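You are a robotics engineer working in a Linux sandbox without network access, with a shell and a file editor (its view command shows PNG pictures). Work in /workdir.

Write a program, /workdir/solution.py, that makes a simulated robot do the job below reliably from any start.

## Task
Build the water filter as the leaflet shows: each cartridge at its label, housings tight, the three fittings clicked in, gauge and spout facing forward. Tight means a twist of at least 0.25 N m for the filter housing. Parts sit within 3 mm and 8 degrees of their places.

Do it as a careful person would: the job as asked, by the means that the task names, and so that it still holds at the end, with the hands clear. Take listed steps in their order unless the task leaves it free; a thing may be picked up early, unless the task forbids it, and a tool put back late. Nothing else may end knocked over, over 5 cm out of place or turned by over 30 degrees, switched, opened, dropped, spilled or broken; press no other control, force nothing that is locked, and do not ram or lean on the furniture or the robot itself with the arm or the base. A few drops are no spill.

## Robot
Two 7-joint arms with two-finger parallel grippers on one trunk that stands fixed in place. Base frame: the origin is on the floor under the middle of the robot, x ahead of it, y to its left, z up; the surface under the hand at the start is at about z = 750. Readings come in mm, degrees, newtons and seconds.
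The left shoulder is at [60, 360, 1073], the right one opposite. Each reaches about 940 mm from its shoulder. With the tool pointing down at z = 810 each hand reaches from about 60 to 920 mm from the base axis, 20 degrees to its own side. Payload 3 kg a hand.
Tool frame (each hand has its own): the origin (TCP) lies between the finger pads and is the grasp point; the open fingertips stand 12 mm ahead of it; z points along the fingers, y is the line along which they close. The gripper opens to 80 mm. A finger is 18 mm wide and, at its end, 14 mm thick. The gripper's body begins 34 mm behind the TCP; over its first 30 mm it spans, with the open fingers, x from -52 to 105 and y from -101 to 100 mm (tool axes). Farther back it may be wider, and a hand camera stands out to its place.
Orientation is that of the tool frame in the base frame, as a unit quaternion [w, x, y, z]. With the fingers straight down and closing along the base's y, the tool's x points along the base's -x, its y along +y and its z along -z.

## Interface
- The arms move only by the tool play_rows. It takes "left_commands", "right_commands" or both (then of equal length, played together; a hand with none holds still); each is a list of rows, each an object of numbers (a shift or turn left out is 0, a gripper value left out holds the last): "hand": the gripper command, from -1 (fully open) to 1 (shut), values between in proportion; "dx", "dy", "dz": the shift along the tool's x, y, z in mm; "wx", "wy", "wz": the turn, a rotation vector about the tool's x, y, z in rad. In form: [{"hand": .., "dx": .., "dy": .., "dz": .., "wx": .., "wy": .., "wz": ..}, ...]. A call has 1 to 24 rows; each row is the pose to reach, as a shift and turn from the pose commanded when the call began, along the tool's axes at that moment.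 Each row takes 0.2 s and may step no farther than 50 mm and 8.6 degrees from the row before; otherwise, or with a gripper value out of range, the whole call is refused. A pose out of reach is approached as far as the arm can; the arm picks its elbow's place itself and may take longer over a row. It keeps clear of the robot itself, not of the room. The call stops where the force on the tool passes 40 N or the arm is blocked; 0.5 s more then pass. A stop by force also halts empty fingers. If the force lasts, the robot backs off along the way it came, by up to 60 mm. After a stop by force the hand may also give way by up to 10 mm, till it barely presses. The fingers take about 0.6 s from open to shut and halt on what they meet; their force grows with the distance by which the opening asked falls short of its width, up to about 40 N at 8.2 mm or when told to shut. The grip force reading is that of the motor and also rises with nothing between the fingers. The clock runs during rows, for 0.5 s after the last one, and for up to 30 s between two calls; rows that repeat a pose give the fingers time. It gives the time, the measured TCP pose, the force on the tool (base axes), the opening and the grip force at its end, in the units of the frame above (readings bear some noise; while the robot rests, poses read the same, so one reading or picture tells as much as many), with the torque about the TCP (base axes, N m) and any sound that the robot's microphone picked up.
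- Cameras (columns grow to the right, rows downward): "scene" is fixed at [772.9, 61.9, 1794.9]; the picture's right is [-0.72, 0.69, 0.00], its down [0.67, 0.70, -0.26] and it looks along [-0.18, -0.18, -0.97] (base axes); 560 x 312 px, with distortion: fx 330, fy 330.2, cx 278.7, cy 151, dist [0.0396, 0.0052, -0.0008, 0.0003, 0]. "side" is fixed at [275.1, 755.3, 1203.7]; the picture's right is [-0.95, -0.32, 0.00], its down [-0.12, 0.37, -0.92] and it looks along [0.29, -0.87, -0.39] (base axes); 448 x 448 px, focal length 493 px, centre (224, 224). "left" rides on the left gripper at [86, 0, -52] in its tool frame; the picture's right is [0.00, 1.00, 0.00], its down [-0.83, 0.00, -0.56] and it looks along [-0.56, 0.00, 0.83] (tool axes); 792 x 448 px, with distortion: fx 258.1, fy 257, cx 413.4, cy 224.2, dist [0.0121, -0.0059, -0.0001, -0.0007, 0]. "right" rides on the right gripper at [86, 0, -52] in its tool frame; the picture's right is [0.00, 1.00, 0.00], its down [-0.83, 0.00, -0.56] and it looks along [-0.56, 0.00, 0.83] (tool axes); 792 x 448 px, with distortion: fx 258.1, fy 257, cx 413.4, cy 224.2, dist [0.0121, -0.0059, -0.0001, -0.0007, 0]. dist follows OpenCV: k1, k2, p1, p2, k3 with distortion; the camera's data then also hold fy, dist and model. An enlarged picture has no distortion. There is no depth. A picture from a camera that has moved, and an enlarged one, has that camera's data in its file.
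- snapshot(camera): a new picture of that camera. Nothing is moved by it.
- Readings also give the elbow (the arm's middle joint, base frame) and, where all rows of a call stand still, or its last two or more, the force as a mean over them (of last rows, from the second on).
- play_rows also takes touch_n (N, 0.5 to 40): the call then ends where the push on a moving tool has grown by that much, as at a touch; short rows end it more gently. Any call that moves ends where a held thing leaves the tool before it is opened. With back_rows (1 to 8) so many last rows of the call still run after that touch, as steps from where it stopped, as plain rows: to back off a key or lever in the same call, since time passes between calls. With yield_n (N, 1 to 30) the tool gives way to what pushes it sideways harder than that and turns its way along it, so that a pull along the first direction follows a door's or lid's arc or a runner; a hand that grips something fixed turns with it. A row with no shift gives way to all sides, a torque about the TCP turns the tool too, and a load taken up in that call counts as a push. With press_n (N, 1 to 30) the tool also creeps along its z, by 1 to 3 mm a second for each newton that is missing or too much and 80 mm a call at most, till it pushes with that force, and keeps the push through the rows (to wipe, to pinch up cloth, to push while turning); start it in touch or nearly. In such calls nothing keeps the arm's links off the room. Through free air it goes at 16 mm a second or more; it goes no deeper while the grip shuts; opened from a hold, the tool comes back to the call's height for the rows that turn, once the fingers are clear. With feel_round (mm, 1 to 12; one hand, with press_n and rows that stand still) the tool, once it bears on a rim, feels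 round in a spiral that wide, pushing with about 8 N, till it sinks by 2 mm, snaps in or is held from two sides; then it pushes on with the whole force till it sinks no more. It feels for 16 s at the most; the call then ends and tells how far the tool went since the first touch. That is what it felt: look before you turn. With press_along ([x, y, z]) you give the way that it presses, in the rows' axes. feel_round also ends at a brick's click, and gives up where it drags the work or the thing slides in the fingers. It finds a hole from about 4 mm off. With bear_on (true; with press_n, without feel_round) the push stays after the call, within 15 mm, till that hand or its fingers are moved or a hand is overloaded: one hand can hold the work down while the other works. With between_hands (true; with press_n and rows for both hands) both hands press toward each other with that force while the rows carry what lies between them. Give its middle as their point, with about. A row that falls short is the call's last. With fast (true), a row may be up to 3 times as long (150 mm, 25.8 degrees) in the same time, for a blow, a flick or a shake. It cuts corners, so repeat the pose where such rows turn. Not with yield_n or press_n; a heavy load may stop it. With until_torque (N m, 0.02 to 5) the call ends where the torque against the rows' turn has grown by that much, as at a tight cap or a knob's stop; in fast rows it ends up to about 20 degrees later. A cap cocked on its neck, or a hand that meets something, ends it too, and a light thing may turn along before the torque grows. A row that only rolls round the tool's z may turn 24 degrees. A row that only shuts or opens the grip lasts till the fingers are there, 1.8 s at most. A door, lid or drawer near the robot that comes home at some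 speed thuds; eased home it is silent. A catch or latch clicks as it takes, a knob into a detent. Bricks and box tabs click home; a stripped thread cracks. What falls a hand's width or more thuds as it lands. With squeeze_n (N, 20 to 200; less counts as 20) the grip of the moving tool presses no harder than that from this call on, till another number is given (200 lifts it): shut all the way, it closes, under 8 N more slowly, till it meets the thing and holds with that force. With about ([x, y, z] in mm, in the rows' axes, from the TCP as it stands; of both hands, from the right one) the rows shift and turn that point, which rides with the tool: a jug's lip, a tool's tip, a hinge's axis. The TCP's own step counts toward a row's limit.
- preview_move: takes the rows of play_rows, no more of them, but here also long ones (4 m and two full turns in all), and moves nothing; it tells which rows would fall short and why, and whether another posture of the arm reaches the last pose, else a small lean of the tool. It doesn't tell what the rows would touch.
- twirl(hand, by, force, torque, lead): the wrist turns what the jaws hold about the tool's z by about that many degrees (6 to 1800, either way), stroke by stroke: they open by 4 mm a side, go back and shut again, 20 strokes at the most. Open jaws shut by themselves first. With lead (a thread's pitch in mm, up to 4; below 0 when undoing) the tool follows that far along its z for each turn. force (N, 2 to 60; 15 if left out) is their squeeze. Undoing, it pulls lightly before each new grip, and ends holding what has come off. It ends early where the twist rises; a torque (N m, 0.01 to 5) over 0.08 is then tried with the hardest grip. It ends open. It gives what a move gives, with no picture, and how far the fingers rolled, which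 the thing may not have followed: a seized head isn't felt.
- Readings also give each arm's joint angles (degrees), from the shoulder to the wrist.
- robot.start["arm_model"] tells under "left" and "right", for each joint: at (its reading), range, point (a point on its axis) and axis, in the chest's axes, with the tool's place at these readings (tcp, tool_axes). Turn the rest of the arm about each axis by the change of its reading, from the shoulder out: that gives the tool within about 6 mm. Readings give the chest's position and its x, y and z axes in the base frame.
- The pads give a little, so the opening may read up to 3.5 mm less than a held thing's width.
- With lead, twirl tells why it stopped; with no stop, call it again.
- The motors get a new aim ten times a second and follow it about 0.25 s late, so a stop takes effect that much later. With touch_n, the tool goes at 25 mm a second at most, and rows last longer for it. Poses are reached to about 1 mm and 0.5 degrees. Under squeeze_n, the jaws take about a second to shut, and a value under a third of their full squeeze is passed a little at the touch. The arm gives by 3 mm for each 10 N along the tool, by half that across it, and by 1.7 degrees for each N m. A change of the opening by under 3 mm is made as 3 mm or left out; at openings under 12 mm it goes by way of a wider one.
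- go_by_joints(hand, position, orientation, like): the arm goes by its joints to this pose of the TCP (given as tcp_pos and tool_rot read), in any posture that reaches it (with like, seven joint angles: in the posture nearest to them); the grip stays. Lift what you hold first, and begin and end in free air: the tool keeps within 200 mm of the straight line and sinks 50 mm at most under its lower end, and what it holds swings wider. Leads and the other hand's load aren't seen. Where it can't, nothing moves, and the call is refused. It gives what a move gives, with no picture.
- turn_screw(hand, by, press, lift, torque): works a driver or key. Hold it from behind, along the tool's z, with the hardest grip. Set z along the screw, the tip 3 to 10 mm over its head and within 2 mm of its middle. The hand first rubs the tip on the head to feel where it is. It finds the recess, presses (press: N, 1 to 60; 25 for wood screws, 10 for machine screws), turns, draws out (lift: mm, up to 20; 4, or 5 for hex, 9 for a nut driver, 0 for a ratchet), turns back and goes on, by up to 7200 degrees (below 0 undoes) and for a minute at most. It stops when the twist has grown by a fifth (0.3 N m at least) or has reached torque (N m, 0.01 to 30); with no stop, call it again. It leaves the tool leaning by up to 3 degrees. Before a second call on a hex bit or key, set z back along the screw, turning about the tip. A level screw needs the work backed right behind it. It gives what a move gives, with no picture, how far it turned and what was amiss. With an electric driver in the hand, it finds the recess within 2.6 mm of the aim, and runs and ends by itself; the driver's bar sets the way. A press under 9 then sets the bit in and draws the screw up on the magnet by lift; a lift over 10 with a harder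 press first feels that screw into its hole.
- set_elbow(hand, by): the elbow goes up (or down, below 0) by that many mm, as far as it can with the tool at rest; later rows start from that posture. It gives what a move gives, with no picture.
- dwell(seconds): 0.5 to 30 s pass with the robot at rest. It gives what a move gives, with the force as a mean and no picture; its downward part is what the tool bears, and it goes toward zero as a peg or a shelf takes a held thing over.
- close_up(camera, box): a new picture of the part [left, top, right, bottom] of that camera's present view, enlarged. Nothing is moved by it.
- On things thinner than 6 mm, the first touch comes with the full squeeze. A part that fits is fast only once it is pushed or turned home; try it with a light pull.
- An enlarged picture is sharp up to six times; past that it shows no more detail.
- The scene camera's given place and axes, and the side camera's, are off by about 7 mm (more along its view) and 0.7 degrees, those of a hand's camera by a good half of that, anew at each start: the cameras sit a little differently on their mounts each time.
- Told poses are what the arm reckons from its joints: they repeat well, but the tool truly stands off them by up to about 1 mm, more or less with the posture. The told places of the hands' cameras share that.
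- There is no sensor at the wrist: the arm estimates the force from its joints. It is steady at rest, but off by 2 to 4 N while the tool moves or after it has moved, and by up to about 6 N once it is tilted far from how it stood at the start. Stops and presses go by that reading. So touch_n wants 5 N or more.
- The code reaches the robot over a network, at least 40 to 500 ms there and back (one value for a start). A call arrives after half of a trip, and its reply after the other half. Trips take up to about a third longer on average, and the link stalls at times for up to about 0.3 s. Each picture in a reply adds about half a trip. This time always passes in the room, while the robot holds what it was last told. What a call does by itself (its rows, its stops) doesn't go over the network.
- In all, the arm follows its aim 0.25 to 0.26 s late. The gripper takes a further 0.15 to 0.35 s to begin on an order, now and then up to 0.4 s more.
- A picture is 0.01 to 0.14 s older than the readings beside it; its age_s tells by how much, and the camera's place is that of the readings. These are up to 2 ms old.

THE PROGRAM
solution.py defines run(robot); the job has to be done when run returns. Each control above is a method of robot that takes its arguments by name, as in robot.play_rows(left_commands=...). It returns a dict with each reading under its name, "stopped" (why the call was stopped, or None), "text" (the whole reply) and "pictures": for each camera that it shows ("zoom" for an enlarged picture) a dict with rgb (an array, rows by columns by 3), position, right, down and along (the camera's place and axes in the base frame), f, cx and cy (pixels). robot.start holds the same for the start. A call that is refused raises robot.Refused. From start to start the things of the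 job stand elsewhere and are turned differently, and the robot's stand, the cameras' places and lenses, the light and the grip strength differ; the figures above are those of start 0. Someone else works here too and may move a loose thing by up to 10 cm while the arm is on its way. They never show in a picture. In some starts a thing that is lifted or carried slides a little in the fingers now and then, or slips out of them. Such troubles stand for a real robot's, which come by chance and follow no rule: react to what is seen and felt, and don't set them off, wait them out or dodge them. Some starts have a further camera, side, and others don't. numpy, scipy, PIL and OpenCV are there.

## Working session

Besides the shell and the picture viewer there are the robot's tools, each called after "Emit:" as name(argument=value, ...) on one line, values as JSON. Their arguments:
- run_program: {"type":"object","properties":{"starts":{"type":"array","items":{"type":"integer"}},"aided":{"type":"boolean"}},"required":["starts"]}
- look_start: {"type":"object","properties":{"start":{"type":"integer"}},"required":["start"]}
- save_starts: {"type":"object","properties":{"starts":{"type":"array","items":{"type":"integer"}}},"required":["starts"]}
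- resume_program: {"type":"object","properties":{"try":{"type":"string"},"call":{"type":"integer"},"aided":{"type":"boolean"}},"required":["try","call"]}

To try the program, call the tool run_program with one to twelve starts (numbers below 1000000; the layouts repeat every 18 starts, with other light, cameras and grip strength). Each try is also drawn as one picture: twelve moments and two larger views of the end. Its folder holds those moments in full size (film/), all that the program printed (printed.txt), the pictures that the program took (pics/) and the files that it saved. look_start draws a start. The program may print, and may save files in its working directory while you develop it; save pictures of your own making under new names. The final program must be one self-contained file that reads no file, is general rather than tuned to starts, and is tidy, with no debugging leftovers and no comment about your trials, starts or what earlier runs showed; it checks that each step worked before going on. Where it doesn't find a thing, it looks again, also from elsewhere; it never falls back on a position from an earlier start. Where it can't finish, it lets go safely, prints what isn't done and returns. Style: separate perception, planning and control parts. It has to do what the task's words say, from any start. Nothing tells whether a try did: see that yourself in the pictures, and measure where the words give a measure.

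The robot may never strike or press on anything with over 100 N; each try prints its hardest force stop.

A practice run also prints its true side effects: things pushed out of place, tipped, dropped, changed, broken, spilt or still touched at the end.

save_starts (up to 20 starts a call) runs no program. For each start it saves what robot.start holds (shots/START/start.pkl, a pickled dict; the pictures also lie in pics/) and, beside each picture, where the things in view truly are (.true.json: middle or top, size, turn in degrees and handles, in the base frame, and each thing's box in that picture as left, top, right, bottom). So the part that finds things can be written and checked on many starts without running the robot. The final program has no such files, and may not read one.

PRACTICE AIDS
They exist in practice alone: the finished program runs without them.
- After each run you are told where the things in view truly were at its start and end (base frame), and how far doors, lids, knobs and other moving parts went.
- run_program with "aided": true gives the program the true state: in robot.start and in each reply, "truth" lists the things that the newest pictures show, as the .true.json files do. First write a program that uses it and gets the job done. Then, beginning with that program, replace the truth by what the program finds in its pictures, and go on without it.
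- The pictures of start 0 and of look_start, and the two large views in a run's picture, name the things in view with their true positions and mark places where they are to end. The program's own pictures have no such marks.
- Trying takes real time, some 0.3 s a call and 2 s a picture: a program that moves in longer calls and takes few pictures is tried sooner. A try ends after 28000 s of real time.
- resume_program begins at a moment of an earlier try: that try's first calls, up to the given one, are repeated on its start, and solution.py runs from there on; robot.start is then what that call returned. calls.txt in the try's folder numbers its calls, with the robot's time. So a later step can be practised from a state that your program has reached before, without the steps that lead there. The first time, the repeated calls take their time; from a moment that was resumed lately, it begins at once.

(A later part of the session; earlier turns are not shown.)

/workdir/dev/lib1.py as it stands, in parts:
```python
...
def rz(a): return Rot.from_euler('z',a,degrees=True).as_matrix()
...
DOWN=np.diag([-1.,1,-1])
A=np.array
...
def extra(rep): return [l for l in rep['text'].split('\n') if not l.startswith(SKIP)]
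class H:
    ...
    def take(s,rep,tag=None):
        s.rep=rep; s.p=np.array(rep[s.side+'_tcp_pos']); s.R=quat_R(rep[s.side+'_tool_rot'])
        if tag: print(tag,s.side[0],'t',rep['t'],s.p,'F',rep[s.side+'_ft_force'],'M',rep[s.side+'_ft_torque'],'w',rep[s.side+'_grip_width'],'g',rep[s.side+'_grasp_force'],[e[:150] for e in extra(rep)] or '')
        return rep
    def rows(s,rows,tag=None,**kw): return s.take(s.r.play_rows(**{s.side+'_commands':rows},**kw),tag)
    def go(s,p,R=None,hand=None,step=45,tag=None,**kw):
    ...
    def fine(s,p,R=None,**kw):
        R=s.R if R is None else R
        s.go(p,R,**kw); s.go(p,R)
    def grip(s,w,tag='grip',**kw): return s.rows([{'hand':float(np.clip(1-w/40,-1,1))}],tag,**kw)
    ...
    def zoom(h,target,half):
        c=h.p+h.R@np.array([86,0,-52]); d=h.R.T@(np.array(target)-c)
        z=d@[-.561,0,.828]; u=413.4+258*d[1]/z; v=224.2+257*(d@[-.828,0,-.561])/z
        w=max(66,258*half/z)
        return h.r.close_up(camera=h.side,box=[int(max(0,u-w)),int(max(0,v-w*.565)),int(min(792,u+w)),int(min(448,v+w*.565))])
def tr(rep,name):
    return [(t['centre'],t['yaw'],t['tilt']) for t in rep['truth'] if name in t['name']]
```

View /workdir/pics/a.png

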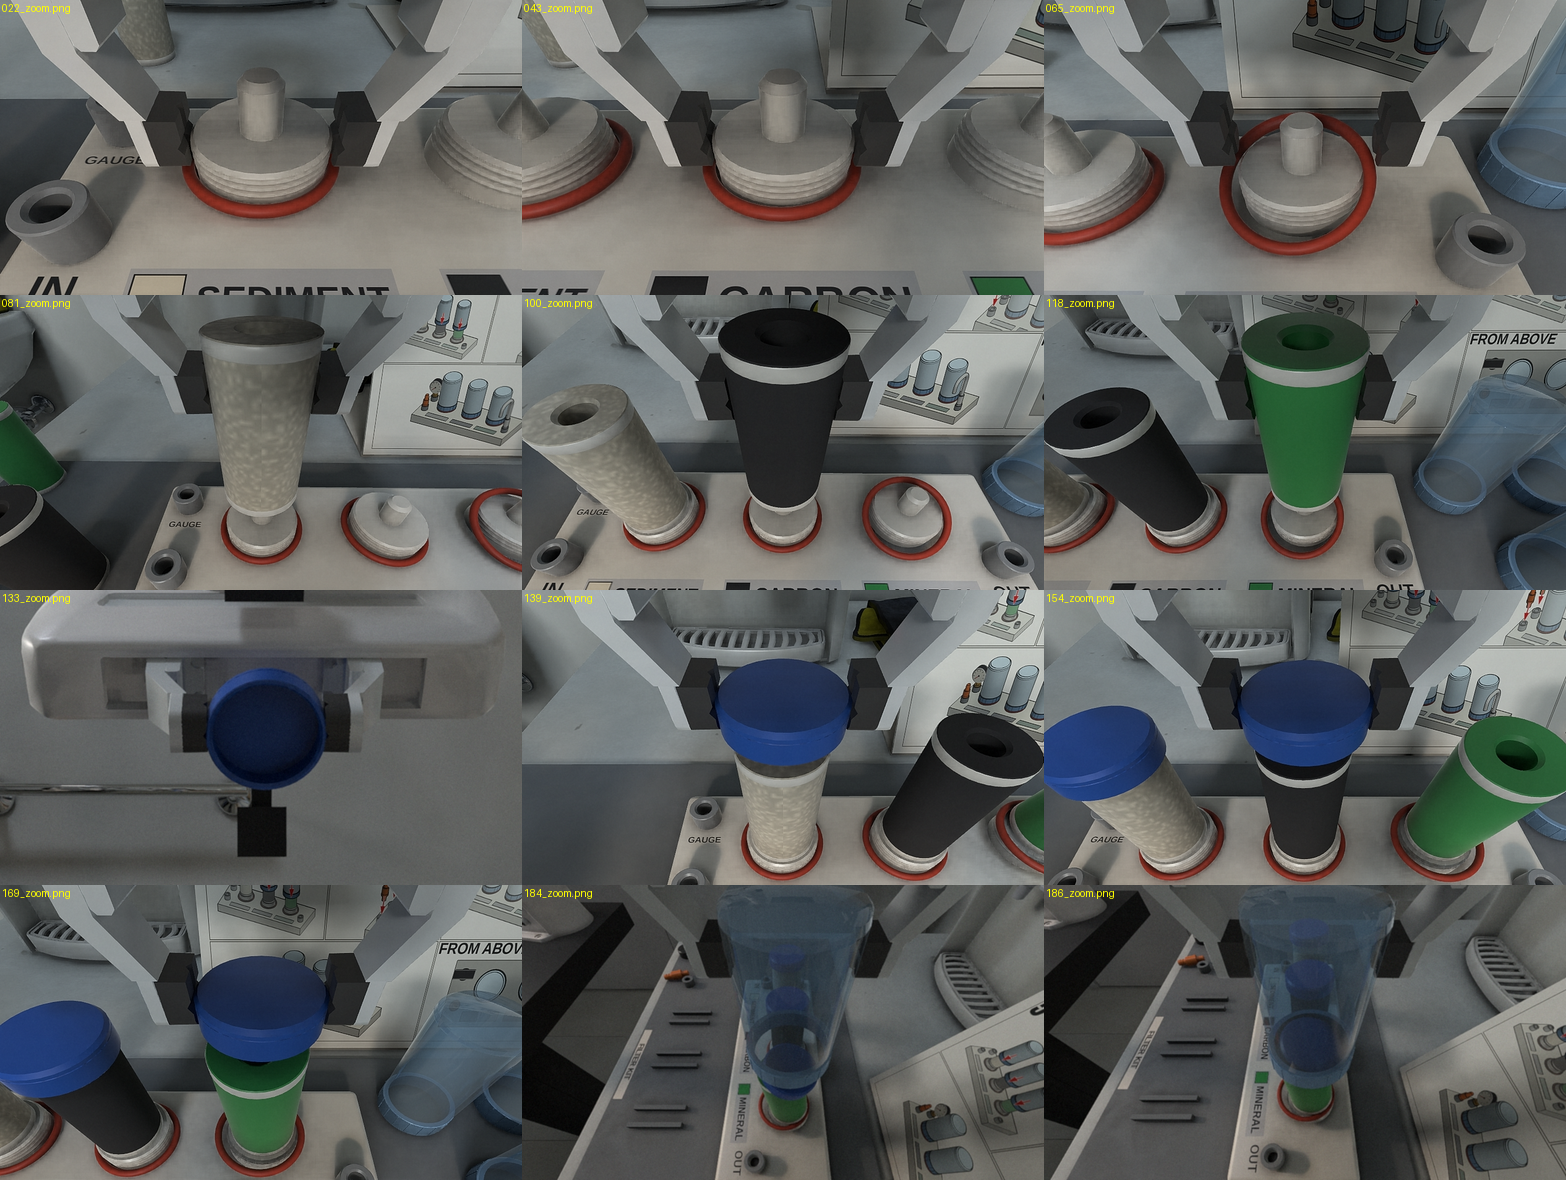

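```bash
cd /workdir
tail -14 runs/008_start1/calls.txt
sed -i "s/\[e\[:150\] for e in extra(rep)\]/[e.replace('the force on the tool changed by as much as was asked','TOUCH').split('; the commanded')[0] for e in extra(rep)]/" dev/lib1.py
cat dev/lib1.py > solution.py; cat >> solution.py <<'E'
def near(rep,name,p):
    return min(tr(rep,name),key=lambda t:np.linalg.norm(A(t[0])-p))
def run(robot):
    np.set_printoptions(suppress=True)
    L=H(robot,'left'); R=H(robot,'right')
    y=-85
    R.go([656,-170,990]);R.go([656,y,990]); R.fine([656,y,965]); print(near(R.rep,'hous',R.p))
    R.go([656,y,850],step=6,touch_n=8,tag='down'); print(near(R.rep,'hous',R.p)); R.zoom(R.p-[0,0,50],160)
    for i in range(8):
        r=R.take(robot.twirl(hand='right',by=120,force=25,lead=2.5,torque=.35),'twirl'); print(near(R.rep,'hous',R.p))
    R.zoom(R.p-[0,0,50],160)
    print(tr(r,'base'),tr(r,'ring'),tr(r,'cap'),tr(r,'cart'))
E
```

```text
142 197.4 s play_rows
143 198.4 s play_rows
144 201.8 s play_rows
145 204.9 s play_rows
146 206.1 s play_rows
147 207.0 s play_rows
148 208.6 s play_rows
149 210.3 s play_rows
150 211.7 s play_rows
151 213.2 s play_rows
152 214.0 s play_rows
153 214.1 s close_up
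154 216.5 s play_rows
155 216.6 s close_up
```

Emit:
resume_program(try="008_start1", call=152, aided=true)

```text
start 1: the program ran to its end; ended at 379 s after 15 calls; force stops 0; side effects: none; picture: runs/009_start1/film.png
truly, at the start (base frame, mm): sealing ring middle [495.0, 0.0, 765.0], turned -90.0 degrees; sediment cartridge middle [840.0, 94.0, 788.0], turned -134.0 degrees; end cap middle [640.0, 207.0, 761.0], turned 28.0 degrees; sealing ring middle [495.0, -85.0, 765.0], turned -90.0 degrees; carbon cartridge middle [630.0, 130.0, 793.0], turned -90.0 degrees; end cap middle [530.0, 201.0, 761.0], turned 41.0 degrees; sealing ring middle [495.0, -170.0, 765.0], turned -90.0 degrees; mineral cartridge middle [726.0, 221.0, 793.0], turned 45.0 degrees; end cap middle [545.0, 130.0, 761.0], turned -90.0 degrees; filter housing middle [700.0, -300.0, 802.0], turned -90.0 degrees; filter housing middle [700.0, -385.0, 802.0], turned -90.0 degrees; filter housing middle [620.0, -342.0, 802.0], turned -90.0 degrees; hose connector middle [442.0, 109.0, 763.0], turned -84.0 degrees; pressure gauge middle [455.0, 192.0, 763.0], turned -96.0 degrees; spout middle [493.0, -320.0, 815.0], turned -90.0 degrees; filter base middle [641.0, -85.0, 783.0], turned -90.0 degrees
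truly, at the end (base frame, mm): sealing ring middle [657.0, -1.0, 783.0], turned -89.0 degrees; sediment cartridge middle [656.0, -1.0, 833.0], turned -134.0 degrees; end cap middle [656.0, -1.0, 868.0], turned 27.0 degrees; sealing ring middle [657.0, -85.0, 783.0], turned -90.0 degrees; carbon cartridge middle [656.0, -86.0, 833.0], turned -90.0 degrees; end cap middle [656.0, -86.0, 868.0], turned 41.0 degrees; sealing ring middle [652.0, -169.0, 797.0], turned -87.0 degrees; mineral cartridge middle [653.0, -170.0, 835.0], turned 45.0 degrees; end cap middle [657.0, -171.0, 875.0], turned -92.0 degrees; filter housing middle [700.0, -300.0, 802.0], turned -90.0 degrees; filter housing middle [700.0, -385.0, 802.0], turned -90.0 degrees; filter housing middle [657.0, -86.0, 834.0], turned 29.0 degrees; hose connector middle [442.0, 109.0, 763.0], turned -84.0 degrees; pressure gauge middle [455.0, 192.0, 763.0], turned -96.0 degrees; spout middle [492.0, -320.0, 815.0], turned -90.0 degrees; filter base middle [641.0, -86.0, 783.0], turned -90.0 degrees
truly, parts that move: spray bottle trigger turns from 0 (shut) to 20 (open) degrees: -0 at the start, -0 to -0 on the way, -0 at the end; red hot water paddle turns from 0 (shut) to 20 (open) degrees: -0 at the start, -0 to -0 on the way, -0 at the end
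([656.0, -86.0, 935.0], -90.0, 0)
down r t 222.3 [657.3 -85.1 870.3] F [3.7, 3.3, 1.0] M [-0.2, 0.17, 0.01] w 53.6 g 32.8 ['stopped in row 18 (right hand): TOUCH']
([657.0, -85.0, 840.0], -90.0, 0)
twirl r t 230.1 [656.7 -86.7 869.3] F [1.2, 0.5, 0.7] M [0.04, 0.07, 0.07] w 68.8 g 0.1 ['fingers rolled: 120.0', 'strokes: 2']
([657.0, -85.0, 840.0], 150.0, 0)
twirl r t 245.2 [657.1 -85.9 869.2] F [0.5, 0.0, 0.9] M [0.01, -0.05, -0.15] w 68.4 g 0.1 ['fingers rolled: 120.0', 'strokes: 2']
([657.0, -86.0, 839.0], 30.0, 0)
twirl r t 267.6 [656.9 -85.7 868.3] F [0.8, 1.6, 1.4] M [-0.2, -0.06, 0.02] w 69.6 g 0.0 ['fingers rolled: 120.0', 'strokes: 2']
([657.0, -86.0, 838.0], -90.0, 0)
twirl r t 289.8 [656.9 -86.2 867.9] F [0.1, 0.2, 0.1] M [-0.14, -0.13, -0.04] w 68.8 g 0.0 ['fingers rolled: 120.0', 'strokes: 2']
([657.0, -86.0, 837.0], 150.0, 0)
twirl r t 312.1 [657.2 -86.4 866.9] F [1.3, 1.0, 0.5] M [-0.3, 0.02, 0.22] w 69.6 g 0.1 ['fingers rolled: 120.0', 'strokes: 2']
([657.0, -86.0, 836.0], 30.0, 0)
twirl r t 334.1 [656.9 -85.8 866.4] F [0.1, 0.4, 0.9] M [0.01, -0.08, 0.06] w 69.6 g 0.1 ['fingers rolled: 120.0', 'strokes: 2']
([657.0, -86.0, 835.0], -90.0, 0)
twirl r t 356.1 [657.  -86.8 865.4] F [1.5, 1.4, 0.4] M [-0.13, -0.01, -0.1] w 68.8 g 0.1 ['fingers rolled: 120.0', 'strokes: 2']
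([657.0, -86.0, 835.0], 150.0, 0)
twirl r t 378.4 [657.  -86.2 864.7] F [0.9, 0.7, 0.1] M [-0.11, 0.09, 0.11] w 69.6 g 0.1 ['fingers rolled: 120.0', 'strokes: 2']
([657.0, -86.0, 834.0], 29.0, 0)
[([641.0, -86.0, 783.0], -90.0, 0)] [([657.0, -1.0, 783.0], -89.0, 0), ([657.0, -85.0, 783.0], -90.0, 0), ([652.0, -169.0, 797.0], -87.0, 0)] [([656.0, -1.0, 868.0], 27.0, 0), ([656.0, -86.0, 868.0], 41.0, 0), ([657.0, -171.0, 875.0], -92.0, 17)] [([656.0, -1.0, 833.0], -134.0, 0), ([656.0, -86.0, 833.0], -90.0, 0), ([653.0, -170.0, 835.0], 45.0, 7)]
```

```bash
cd /workdir
cat dev/lib1.py > solution.py; cat >> solution.py <<'E'
def near(rep,name,p):
    return min(tr(rep,name),key=lambda t:np.linalg.norm(A(t[0])-p))
def roll(R,deg,step=24,tag='roll',lead=2.5,**kw):
    n=math.ceil(abs(deg)/step)
    return R.rows([{'wz':math.radians(deg*i/n),'dz':lead*deg*i/n/360} for i in range(1,n+1)],tag,**kw)
def run(robot):
    np.set_printoptions(suppress=True)
    L=H(robot,'left'); R=H(robot,'right')
    y=-85
    R.go([656,-170,990]);R.go([656,y,990]); R.fine([656,y,965]); print(near(R.rep,'hous',R.p))
    R.go([656,y,850],step=6,touch_n=8,tag='down'); print(near(R.rep,'hous',R.p))
    R.grip(64,None); roll(R,-120,lead=0)
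    for i in range(3):
        R.grip(0); r=roll(R,288,until_torque=.3); print(near(R.rep,'hous',R.p)); R.grip(64,None); roll(R,-288,lead=0,tag=None)
        print(R.rep['right_joint angles'])
    R.grip(0); roll(R,168,until_torque=.3); print(near(R.rep,'hous',R.p))
    R.grip(64,None); roll(R,-168,lead=0,tag=None); R.grip(0)
    for i in range(24):
        r=roll(R,8,step=4); print(near(R.rep,'hous',R.p),round(math.degrees(math.atan2(-R.R[1,0],-R.R[0,0])),1),tr(r,'base'),near(r,'cap',A([656,0,868])))
E
```

```text
(no output)
```

Emit:
resume_program(try="008_start1", call=152, aided=true)

```text
start 1: the program ran to its end; ended at 286 s after 48 calls; force stops 0; side effects: filter housing2 is still touched; picture: runs/010_start1/film.png
truly, at the start (base frame, mm): sealing ring middle [495.0, 0.0, 765.0], turned -90.0 degrees; sediment cartridge middle [840.0, 94.0, 788.0], turned -134.0 degrees; end cap middle [640.0, 207.0, 761.0], turned 28.0 degrees; sealing ring middle [495.0, -85.0, 765.0], turned -90.0 degrees; carbon cartridge middle [630.0, 130.0, 793.0], turned -90.0 degrees; end cap middle [530.0, 201.0, 761.0], turned 41.0 degrees; sealing ring middle [495.0, -170.0, 765.0], turned -90.0 degrees; mineral cartridge middle [726.0, 221.0, 793.0], turned 45.0 degrees; end cap middle [545.0, 130.0, 761.0], turned -90.0 degrees; filter housing middle [700.0, -300.0, 802.0], turned -90.0 degrees; filter housing middle [700.0, -385.0, 802.0], turned -90.0 degrees; filter housing middle [620.0, -342.0, 802.0], turned -90.0 degrees; hose connector middle [442.0, 109.0, 763.0], turned -84.0 degrees; pressure gauge middle [455.0, 192.0, 763.0], turned -96.0 degrees; spout middle [493.0, -320.0, 815.0], turned -90.0 degrees; filter base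 middle [641.0, -85.0, 783.0], turned -90.0 degrees
truly, at the end (base frame, mm): sealing ring middle [658.0, -1.0, 783.0], turned -89.0 degrees; sediment cartridge middle [657.0, -1.0, 833.0], turned -134.0 degrees; end cap middle [657.0, -1.0, 868.0], turned 27.0 degrees; sealing ring middle [658.0, -85.0, 783.0], turned -90.0 degrees; carbon cartridge middle [657.0, -85.0, 833.0], turned -90.0 degrees; end cap middle [657.0, -86.0, 868.0], turned 42.0 degrees; sealing ring middle [653.0, -169.0, 797.0], turned -87.0 degrees; mineral cartridge middle [654.0, -170.0, 835.0], turned 45.0 degrees; end cap middle [658.0, -171.0, 875.0], turned -92.0 degrees; filter housing middle [700.0, -300.0, 802.0], turned -90.0 degrees; filter housing middle [700.0, -385.0, 802.0], turned -90.0 degrees; filter housing middle [658.0, -86.0, 834.0], turned 27.0 degrees; hose connector middle [442.0, 109.0, 763.0], turned -84.0 degrees; pressure gauge middle [455.0, 191.0, 763.0], turned -96.0 degrees; spout middle [493.0, -320.0, 815.0], turned -90.0 degrees; filter base middle [642.0, -86.0, 783.0], turned -90.0 degrees
0.18, 0.08] w 54.4 g 32.6 
([658.0, -85.0, 834.0], 122.0, 0) 175.5 [([642.0, -85.0, 783.0], -90.0, 0)] ([657.0, -1.0, 868.0], 27.0, 0)
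roll r t 273.9 [655.4 -84.8 864.6] F [-3.2, 5.6, 2.2] M [-0.7, 0.22, 0.09] w 54.4 g 32.8 
([658.0, -85.0, 834.0], 115.0, 0) 167.7 [([642.0, -85.0, 783.0], -90.0, 0)] ([657.0, -1.0, 868.0], 27.0, 0)
roll r t 274.9 [655.5 -84.5 864.5] F [-3.0, 8.1, 2.3] M [-0.93, 0.0, 0.1] w 54.4 g 32.4 
([658.0, -85.0, 834.0], 107.0, 0) 159.8 [([642.0, -85.0, 783.0], -90.0, 0)] ([657.0, -1.0, 868.0], 27.0, 0)
roll r t 276.0 [655.8 -84.4 864.2] F [-1.8, 8.4, 0.4] M [0.04, -0.43, 0.09] w 54.4 g 33.1 
([658.0, -85.0, 834.0], 99.0, 0) 151.6 [([642.0, -85.0, 783.0], -90.0, 0)] ([657.0, -1.0, 868.0], 27.0, 0)
roll r t 277.1 [656.  -84.2 864.2] F [-1.8, 4.7, 3.3] M [-0.14, 0.37, 0.1] w 54.4 g 32.5 
([658.0, -85.0, 834.0], 91.0, 0) 143.8 [([642.0, -85.0, 783.0], -90.0, 0)] ([657.0, -1.0, 868.0], 27.0, 0)
roll r t 278.1 [656.2 -84.  864.1] F [-0.9, 7.6, 1.5] M [-0.32, 0.19, -0.03] w 54.4 g 33.2 
([658.0, -85.0, 834.0], 83.0, 0) 135.8 [([642.0, -85.0, 783.0], -90.0, 0)] ([657.0, -1.0, 868.0], 27.0, 0)
roll r t 279.1 [656.4 -83.6 864.2] F [-1.6, 7.3, 1.3] M [-0.28, 0.0, 0.03] w 54.4 g 32.2 
([658.0, -85.0, 834.0], 75.0, 0) 127.7 [([642.0, -85.0, 783.0], -90.0, 0)] ([657.0, -1.0, 868.0], 27.0, 0)
roll r t 280.1 [656.7 -83.5 864.2] F [1.5, 9.1, 1.4] M [-0.15, 0.09, 0.22] w 54.4 g 32.9 
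([658.0, -85.0, 834.0], 67.0, 0) 119.7 [([642.0, -85.0, 783.0], -90.0, 0)] ([657.0, -1.0, 868.0], 27.0, 0)
roll r t 281.2 [656.9 -83.4 864.1] F [3.1, 8.6, 1.5] M [-0.25, 0.07, 0.19] w 54.4 g 32.6 
([658.0, -85.0, 834.0], 59.0, 0) 111.9 [([642.0, -85.0, 783.0], -90.0, 0)] ([657.0, -1.0, 868.0], 27.0, 0)
roll r t 282.2 [657.  -83.6 864. ] F [3.7, 8.2, 1.2] M [-0.19, 0.1, 0.22] w 54.4 g 32.6 
([658.0, -86.0, 834.0], 51.0, 0) 103.9 [([642.0, -86.0, 783.0], -90.0, 0)] ([657.0, -1.0, 868.0], 27.0, 0)
roll r t 283.4 [657.3 -83.6 863.9] F [4.0, 8.6, 0.0] M [-0.2, 0.05, 0.22] w 54.4 g 32.6 
([658.0, -86.0, 834.0], 43.0, 0) 95.8 [([642.0, -86.0, 783.0], -90.0, 0)] ([657.0, -1.0, 868.0], 27.0, 0)
roll r t 284.5 [657.9 -83.5 864.1] F [3.8, 9.0, -0.1] M [-0.19, 0.07, 0.02] w 54.4 g 32.3 
([658.0, -86.0, 834.0], 35.0, 0) 87.9 [([642.0, -86.0, 783.0], -90.0, 0)] ([657.0, -1.0, 868.0], 27.0, 0)
roll r t 285.5 [658.2 -83.6 864. ] F [6.0, 8.0, 0.0] M [-0.32, -0.03, 0.02] w 54.4 g 31.6 
([658.0, -86.0, 834.0], 27.0, 0) 79.7 [([642.0, -86.0, 783.0], -90.0, 0)] ([657.0, -1.0, 868.0], 27.0, 0)
```

```bash
cd /workdir; sed 's/\.0,/,/g; s/\.0\]/]/g' $(ls -d runs/* | tail -1)/printed.txt | cut -c1-200| head -50
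```

```text
([656, -86, 935], -90, 0)
down r t 222.3 [657.3 -85.1 870.3] F [3.7, 3.3, 1] M [-0.2, 0.17, 0.01] w 53.6 g 32.8 ['stopped in row 18 (right hand): TOUCH']
([657, -85, 840], -90, 0)
roll r t 225.2 [656.2 -85.7 870.8] F [0.6, 0.7, 0.2] M [0.05, -0.12, -0.07] w 63.6 g 0.1 
grip r t 226.9 [656.3 -86.  870.6] F [3, 0.1, -0.5] M [0.04, -0.13, -0.07] w 54.4 g 33.7 
roll r t 228.7 [657.  -84.6 870. ] F [0.8, 0.7, 0.2] M [-0.17, 0.07, -0.11] w 54.4 g 32.9 ['stopped in row 6 (right hand): the torque grew by the amount asked']
([657, -85, 840], 169, 0)
[-33.8, 82.8, 85.1, 97, -83.2, 83.9, -208.7]
grip r t 234.1 [656.8 -85.  870.2] F [0.2, 0.5, 1] M [-0.11, -0.11, 0.05] w 54.8 g 33.0 
roll r t 237.1 [656.7 -85.3 868.2] F [-0.8, -4.3, 0.7] M [-0.29, -0.04, -0.03] w 54.8 g 32.2 
([657, -85, 838], -119, 0)
[-33.8, 83.1, 85, 97, -83.4, 83.8, -209.3]
grip r t 243.1 [657.  -84.6 868.1] F [0.6, 1.8, -0.4] M [-0.29, -0.03, -0.05] w 54.4 g 32.4 
roll r t 246.6 [656.7 -85.9 866.6] F [0.8, 0.5, 0.8] M [-0.14, 0.19, 0.23] w 54.4 g 33.5 ['stopped in row 10 (right hand): the torque grew by the amount asked']
([657, -85, 836], 26, 0)
[-34.4, 92.1, 91.5, 97.3, -92.1, 91.3, -208.5]
grip r t 252.6 [657.1 -87.3 866.2] F [0.2, 1.4, 1.1] M [-0.2, -0.16, 0.06] w 54.0 g 32.2 
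roll r t 254.6 [656.6 -83.8 865.1] F [0.6, 7.3, 1] M [-0.08, 0.11, 0.04] w 54.0 g 32.9 
([657, -85, 835], -142, 0)
grip r t 260.2 [657.1 -87.8 865.4] F [-2.1, -2.2, 0.6] M [-0.1, 0.23, -0.15] w 54.4 g 33.3 
roll r t 261.3 [656.9 -87.7 865.3] F [-3.2, -2.9, 0.9] M [-0.02, -0.04, 0.03] w 54.4 g 33.4 
([657, -85, 835], -150, 0) -96.6 [([642, -85, 783], -90, 0)] ([656, -1, 868], 28, 0)
roll r t 262.3 [656.6 -87.6 865.2] F [-2, -1.8, 1.2] M [-0.28, 0.04, 0.05] w 54.4 g 32.7 
([657, -85, 835], -158, 0) -104.5 [([642, -85, 783], -90, 0)] ([656, -1, 868], 28, 0)
roll r t 263.3 [656.4 -87.5 865.2] F [-4.5, -1.5, 1.8] M [-0.25, -0.12, 0.02] w 54.4 g 32.7 
([657, -85, 835], -166, 0) -112.6 [([642, -85, 783], -90, 0)] ([656, -1, 868], 28, 0)
roll r t 264.4 [656.  -87.2 865.3] F [-4.3, -1.6, 1.5] M [-0.24, -0.04, 0.1] w 54.4 g 32.7 
([657, -85, 835], -174, 0) -120.5 [([642, -85, 783], -90, 0)] ([656, -1, 868], 28, 0)
roll r t 265.5 [655.8 -87.  865.3] F [-5.1, -0.9, 2.8] M [-0.33, -0.06, -0.07] w 54.4 g 33.1 
([657, -85, 835], 178, 0) -128.3 [([642, -85, 783], -90, 0)] ([656, -1, 868], 28, 0)
roll r t 266.5 [655.6 -86.8 865.2] F [-4.3, -1.8, 1.7] M [-0.27, -0.21, 0.04] w 54.4 g 33.0 
([657, -85, 835], 170, 0) -136.2 [([642, -85, 783], -90, 0)] ([656, -1, 868], 28, 0)
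roll r t 267.5 [655.3 -86.6 865. ] F [-7, -1.4, 2.8] M [-0.14, -0.21, 0.01] w 54.4 g 32.4 
([657, -85, 835], 162, 0) -144.3 [([642, -85, 783], -90, 0)] ([656, -1, 868], 28, 0)
roll r t 268.6 [655.1 -86.3 864.9] F [-5.6, -0.1, 1] M [-0.82, -0.11, -0.06] w 54.4 g 32.8 
([657, -85, 835], 154, 0) -152.3 [([642, -85, 783], -90, 0)] ([656, -1, 868], 28, 0)
roll r t 269.6 [655.3 -86.  864.9] F [-3.1, 3.3, 0.9] M [-0.84, -0.21, -0.08] w 54.4 g 33.0 
([657, -85, 835], 146, 0) -160.5 [([642, -85, 783], -90, 0)] ([657, -1, 868], 28, 0)
roll r t 270.6 [655.3 -85.7 864.9] F [-4.5, 3.8, 2] M [-0.55, -0.33, 0.07] w 54.4 g 33.1 
([657, -85, 835], 138, 0) -168.3 [([642, -85, 783], -90, 0)] ([657, -1, 868], 28, 0)
roll r t 271.6 [655.2 -85.5 864.7] F [-6.4, 2.4, 1.9] M [-0.88, -0.01, 0.02] w 54.4 g 32.3 
([658, -85, 834], 130, 0) -176.3 [([642, -85, 783], -90, 0)] ([657, -1, 868], 28, 0)
roll r t 272.9 [655.3 -85.1 864.6] F [-5.2, 3.1, 2.3] M [0.72, -0.18, 0.08] w 54.4 g 32.6 
([658, -85, 834], 122, 0) 175.5 [([642, -85, 783], -90, 0)] ([657, -1, 868], 27, 0)
roll r t 273.9 [655.4 -84.8 864.6] F [-3.2, 5.6, 2.2] M [-0.7, 0.22, 0.09] w 54.4 g 32.8 
([658, -85, 834], 115, 0) 167.7 [([642, -85, 783], -90, 0)] ([657, -1, 868], 27, 0)
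roll r t 274.9 [655.5 -84.5 864.5] F [-3, 8.1, 2.3] M [-0.93, 0, 0.1] w 54.4 g 32.4 
([658, -85, 834], 107, 0) 159.8 [([642, -85, 783], -90, 0)] ([657, -1, 868], 27, 0)
roll r t 276.0 [655.8 -84.4 864.2] F [-1.8, 8.4, 0.4] M [0.04, -0.43, 0.09] w 54.4 g 33.1 
([658, -85, 834], 99, 0) 151.6 [([642, -85, 783], -90, 0)] ([657, -1, 868], 27, 0)
```

```bash
cd /workdir; cat dev/lib1.py > solution.py; cat >> solution.py <<'E'
def near(rep,name,p):
    return min(tr(rep,name),key=lambda t:np.linalg.norm(A(t[0])-p))
def roll(R,deg,step=24,tag='roll',lead=2.5,**kw):
    n=math.ceil(abs(deg)/step)
    return R.rows([{'wz':math.radians(deg*i/n),'dz':lead*deg*i/n/360} for i in range(1,n+1)],tag,**kw)
def run(robot):
    np.set_printoptions(suppress=True)
    L=H(robot,'left'); R=H(robot,'right')
    y=-85
    R.go([656,-170,990]);R.go([656,y,990]); R.fine([656,y,965])
    R.go([656,y,850],step=6,touch_n=8)
    R.grip(64,None); roll(R,-120,lead=0,tag=None)
    for i in range(4):
        R.go([656.7,-85.5,R.p[2]]);R.grip(0,None); r=roll(R,250,tag=None); R.grip(64,None); roll(R,-250,lead=0,tag=None)
    R.go([656.7,-85.5,R.p[2]]);R.grip(0,None)
    for i in range(30):
        r=roll(R,8,step=4,tag=None); print(near(R.rep,'hous',R.p),round(math.degrees(math.atan2(-R.R[1,0],-R.R[0,0])),1),r['right_ft_torque'][2],r['right_ft_force'],near(r,'cap',A([656,0,868]))[0],extra(r))
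    for i in range(0): print()
    print('.'*1500)
E
```

```text
(no output)
```

Emit:
resume_program(try="008_start1", call=152, aided=true)

```text
start 1: the program ran to its end; ended at 297 s after 59 calls; force stops 0; side effects: filter housing2 is still touched; picture: runs/011_start1/film.png
truly, at the start (base frame, mm): sealing ring middle [495.0, 0.0, 765.0], turned -90.0 degrees; sediment cartridge middle [840.0, 94.0, 788.0], turned -134.0 degrees; end cap middle [640.0, 207.0, 761.0], turned 28.0 degrees; sealing ring middle [495.0, -85.0, 765.0], turned -90.0 degrees; carbon cartridge middle [630.0, 130.0, 793.0], turned -90.0 degrees; end cap middle [530.0, 201.0, 761.0], turned 41.0 degrees; sealing ring middle [495.0, -170.0, 765.0], turned -90.0 degrees; mineral cartridge middle [726.0, 221.0, 793.0], turned 45.0 degrees; end cap middle [545.0, 130.0, 761.0], turned -90.0 degrees; filter housing middle [700.0, -300.0, 802.0], turned -90.0 degrees; filter housing middle [700.0, -385.0, 802.0], turned -90.0 degrees; filter housing middle [620.0, -342.0, 802.0], turned -90.0 degrees; hose connector middle [442.0, 109.0, 763.0], turned -84.0 degrees; pressure gauge middle [455.0, 192.0, 763.0], turned -96.0 degrees; spout middle [493.0, -320.0, 815.0], turned -90.0 degrees; filter base middle [641.0, -85.0, 783.0], turned -90.0 degrees
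truly, at the end (base frame, mm): sealing ring middle [658.0, 0.0, 783.0], turned -90.0 degrees; sediment cartridge middle [657.0, 0.0, 833.0], turned -135.0 degrees; end cap middle [656.0, -1.0, 868.0], turned 27.0 degrees; sealing ring middle [656.0, -85.0, 783.0], turned -92.0 degrees; carbon cartridge middle [656.0, -85.0, 833.0], turned -91.0 degrees; end cap middle [655.0, -85.0, 868.0], turned 41.0 degrees; sealing ring middle [651.0, -169.0, 797.0], turned -88.0 degrees; mineral cartridge middle [652.0, -169.0, 835.0], turned 44.0 degrees; end cap middle [658.0, -171.0, 875.0], turned -93.0 degrees; filter housing middle [700.0, -300.0, 802.0], turned -90.0 degrees; filter housing middle [700.0, -385.0, 802.0], turned -90.0 degrees; filter housing middle [656.0, -85.0, 833.0], turned -105.0 degrees; hose connector middle [442.0, 109.0, 763.0], turned -84.0 degrees; pressure gauge middle [455.0, 192.0, 763.0], turned -97.0 degrees; spout middle [492.0, -320.0, 815.0], turned -90.0 degrees; filter base middle [641.0, -85.0, 783.0], turned -91.0 degrees
 59.3 0.69 [2.4, -1.6, 3.9] [656.0, -1.0, 868.0] []
([656.0, -85.0, 833.0], -104.0, 0) 52.3 1.19 [2.2, -1.6, 4.0] [656.0, -1.0, 868.0] []
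([656.0, -85.0, 833.0], -104.0, 0) 43.5 0.71 [6.2, 1.9, 2.0] [656.0, -1.0, 868.0] []
([656.0, -85.0, 833.0], -104.0, 0) 35.1 0.58 [-1.4, -0.2, 2.5] [656.0, -1.0, 868.0] []
([656.0, -85.0, 833.0], -104.0, 0) 28.2 1.23 [1.3, -1.0, 3.3] [656.0, -1.0, 868.0] []
([656.0, -85.0, 833.0], -104.0, 0) 19.6 0.94 [1.1, -0.5, 0.8] [656.0, -1.0, 868.0] []
([656.0, -85.0, 833.0], -105.0, 0) 11.1 0.34 [0.6, 0.2, 2.5] [656.0, -1.0, 868.0] []
([656.0, -85.0, 833.0], -105.0, 0) 4.1 0.88 [4.2, -0.7, 1.5] [656.0, -1.0, 868.0] []
([656.0, -85.0, 833.0], -105.0, 0) -4.6 0.7 [-1.3, -0.1, 2.9] [656.0, -1.0, 868.0] []
([656.0, -85.0, 833.0], -105.0, 0) -13.2 -0.01 [2.2, 1.2, 3.8] [656.0, -1.0, 868.0] []
([656.0, -85.0, 833.0], -105.0, 0) -19.8 1.04 [1.9, -2.3, 3.7] [656.0, -1.0, 868.0] []
([656.0, -85.0, 833.0], -105.0, 0) -28.5 0.75 [2.7, -1.4, 3.6] [656.0, -1.0, 868.0] []
............................................................................................................................................................................................................................................................................................................................................................................................................................................................................................................................................................................................................................................................................................................................................................................................................................................................................................................................................................................................................................................................................................................................................................................................................................................................................................................................................................................................................................................................................................................................................................
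```

```bash
cd /workdir; sed 's/\.0,/,/g; s/\.0\]/]/g' $(ls -d runs/* | tail -1)/printed.txt | cut -c1-200| head -31
```

```text
STOP stopped in row 18 (right hand): the force on the tool changed by as much as was asked; the commanded pose now lies on the row's line, as far along as the tool got [657.3 -85.1 870.3]
([657, -85, 833], -20, 0) -157.6 0.14 [-0.9, -1.5, 1.2] [656, -1, 868] []
([657, -85, 833], -28, 0) -165.7 -0.07 [1.1, 1.5, 1.1] [656, -1, 868] []
([657, -85, 833], -36, 0) -173.7 -0.08 [1.5, 0.7, 0.9] [656, -1, 868] []
([657, -85, 833], -44, 0) 178.2 -0.14 [1.6, 1.4, 0.6] [656, -1, 868] []
([657, -85, 833], -52, 0) 170.2 -0.02 [1.1, 2.1, 0.8] [656, -1, 868] []
([657, -85, 833], -60, 0) 162.1 0.12 [1.1, 0.7, 0.3] [656, -1, 868] []
([657, -85, 833], -68, 0) 154.3 0.13 [-0.4, 1.3, 0.6] [656, -1, 868] []
([657, -85, 833], -76, 0) 146.1 0.11 [-0.9, 0.8, 2.7] [656, -1, 868] []
([657, -85, 833], -84, 0) 138.2 0.13 [-0.4, 0.7, 3.1] [656, -1, 868] []
([657, -85, 833], -92, 0) 130.5 0.16 [2.1, 3.5, 2.2] [656, -1, 868] []
([657, -85, 833], -99, 0) 123.5 0.71 [3.6, 2.6, 2.5] [656, -1, 868] []
([657, -85, 833], -102, 0) 115.8 0.85 [1, 3.6, 3] [656, -1, 868] []
([657, -85, 833], -103, 0) 107.3 0.59 [3, 1.4, 3.4] [656, -1, 868] []
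([657, -85, 833], -103, 0) 99.5 0.59 [-0.2, 0.7, 2.4] [656, -1, 868] []
([656, -86, 833], -103, 0) 91.8 0.89 [0.8, -0.1, 3.6] [656, -1, 868] []
([656, -85, 833], -103, 0) 82.9 0.68 [-0.5, -2.8, 3.7] [656, -1, 868] []
([656, -86, 833], -103, 0) 76.4 1.12 [4.5, 3.7, 2.4] [656, -1, 868] []
([656, -86, 833], -104, 0) 67.7 0.92 [-1.3, -2.1, 5.9] [656, -1, 868] []
([656, -85, 833], -104, 0) 59.3 0.69 [2.4, -1.6, 3.9] [656, -1, 868] []
([656, -85, 833], -104, 0) 52.3 1.19 [2.2, -1.6, 4] [656, -1, 868] []
([656, -85, 833], -104, 0) 43.5 0.71 [6.2, 1.9, 2] [656, -1, 868] []
([656, -85, 833], -104, 0) 35.1 0.58 [-1.4, -0.2, 2.5] [656, -1, 868] []
([656, -85, 833], -104, 0) 28.2 1.23 [1.3, -1, 3.3] [656, -1, 868] []
([656, -85, 833], -104, 0) 19.6 0.94 [1.1, -0.5, 0.8] [656, -1, 868] []
([656, -85, 833], -105, 0) 11.1 0.34 [0.6, 0.2, 2.5] [656, -1, 868] []
([656, -85, 833], -105, 0) 4.1 0.88 [4.2, -0.7, 1.5] [656, -1, 868] []
([656, -85, 833], -105, 0) -4.6 0.7 [-1.3, -0.1, 2.9] [656, -1, 868] []
([656, -85, 833], -105, 0) -13.2 -0.01 [2.2, 1.2, 3.8] [656, -1, 868] []
([656, -85, 833], -105, 0) -19.8 1.04 [1.9, -2.3, 3.7] [656, -1, 868] []
([656, -85, 833], -105, 0) -28.5 0.75 [2.7, -1.4, 3.6] [656, -1, 868] []
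```

```bash
cd /workdir
cat dev/lib1.py > solution.py; cat >> solution.py <<'E'
def near(rep,name,p):
    return min(tr(rep,name),key=lambda t:np.linalg.norm(A(t[0])-p))
def push(L,name,z0,z1):
    L.go([*L.p[:2],z0])
    for f in (6,12,20,30):
        L.go([*L.p[:2],z1],step=1,touch_n=f,tag='push%d'%f); print(near(L.rep,name,L.p))
def run(robot):
    np.set_printoptions(suppress=True); t0=time.time(); print('wall',time.strftime('%X'))
    L=H(robot,'left'); R=H(robot,'right')
    seat=A([656,65,783.])
    L.go([465,320,900],rz(-90)@DOWN,hand=0); L.fine([465,320,840]); L.go([465,320,806],step=10); L.grip(0)
    L.go([465,320,900],step=15,tag='lift'); p=seat+[19.7,140.2,0]
    L.fine([p[0],p[1],860]); print(near(L.rep,'gauge',L.p)); L.zoom(L.p-[0,0,30],100)
    push(L,'gauge',850,826); L.zoom(L.p-[0,0,30],100)
    L.go(L.p,rz(-70)@DOWN,tag='turn'); print(near(L.rep,'gauge',L.p))
    L.go(L.p,rz(-90)@DOWN,tag='turn'); print(near(L.rep,'gauge',L.p))
    L.go(L.p+[0,0,8],step=1,touch_n=6,tag='pull'); print(near(L.rep,'gauge',L.p))
    L.grip(40); L.go(L.p+[0,0,100]); print(near(L.rep,'gauge',L.p)); L.go([500,350,1000],DOWN)
    R.go([516,-170,950],DOWN,hand=.1); R.fine([516,-170,900]); R.go([516,-170,861],step=10); R.grip(0); print(near(R.rep,'spout',R.p))
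    R.go([516,-170,930],step=15,tag='lift'); p=seat+[-34.3-4,-140.2,0]
    R.fine([p[0],p[1],915]); print(near(R.rep,'spout',R.p)); R.zoom(R.p-[0,0,50],160)
    push(R,'spout',905,881); R.zoom(R.p-[0,0,50],160)
    R.grip(40); R.go(R.p+[0,0,100]); print(near(R.rep,'spout',R.p))
    print('wall',time.strftime('%X'),time.time()-t0)
E
```

```text
(no output)
```

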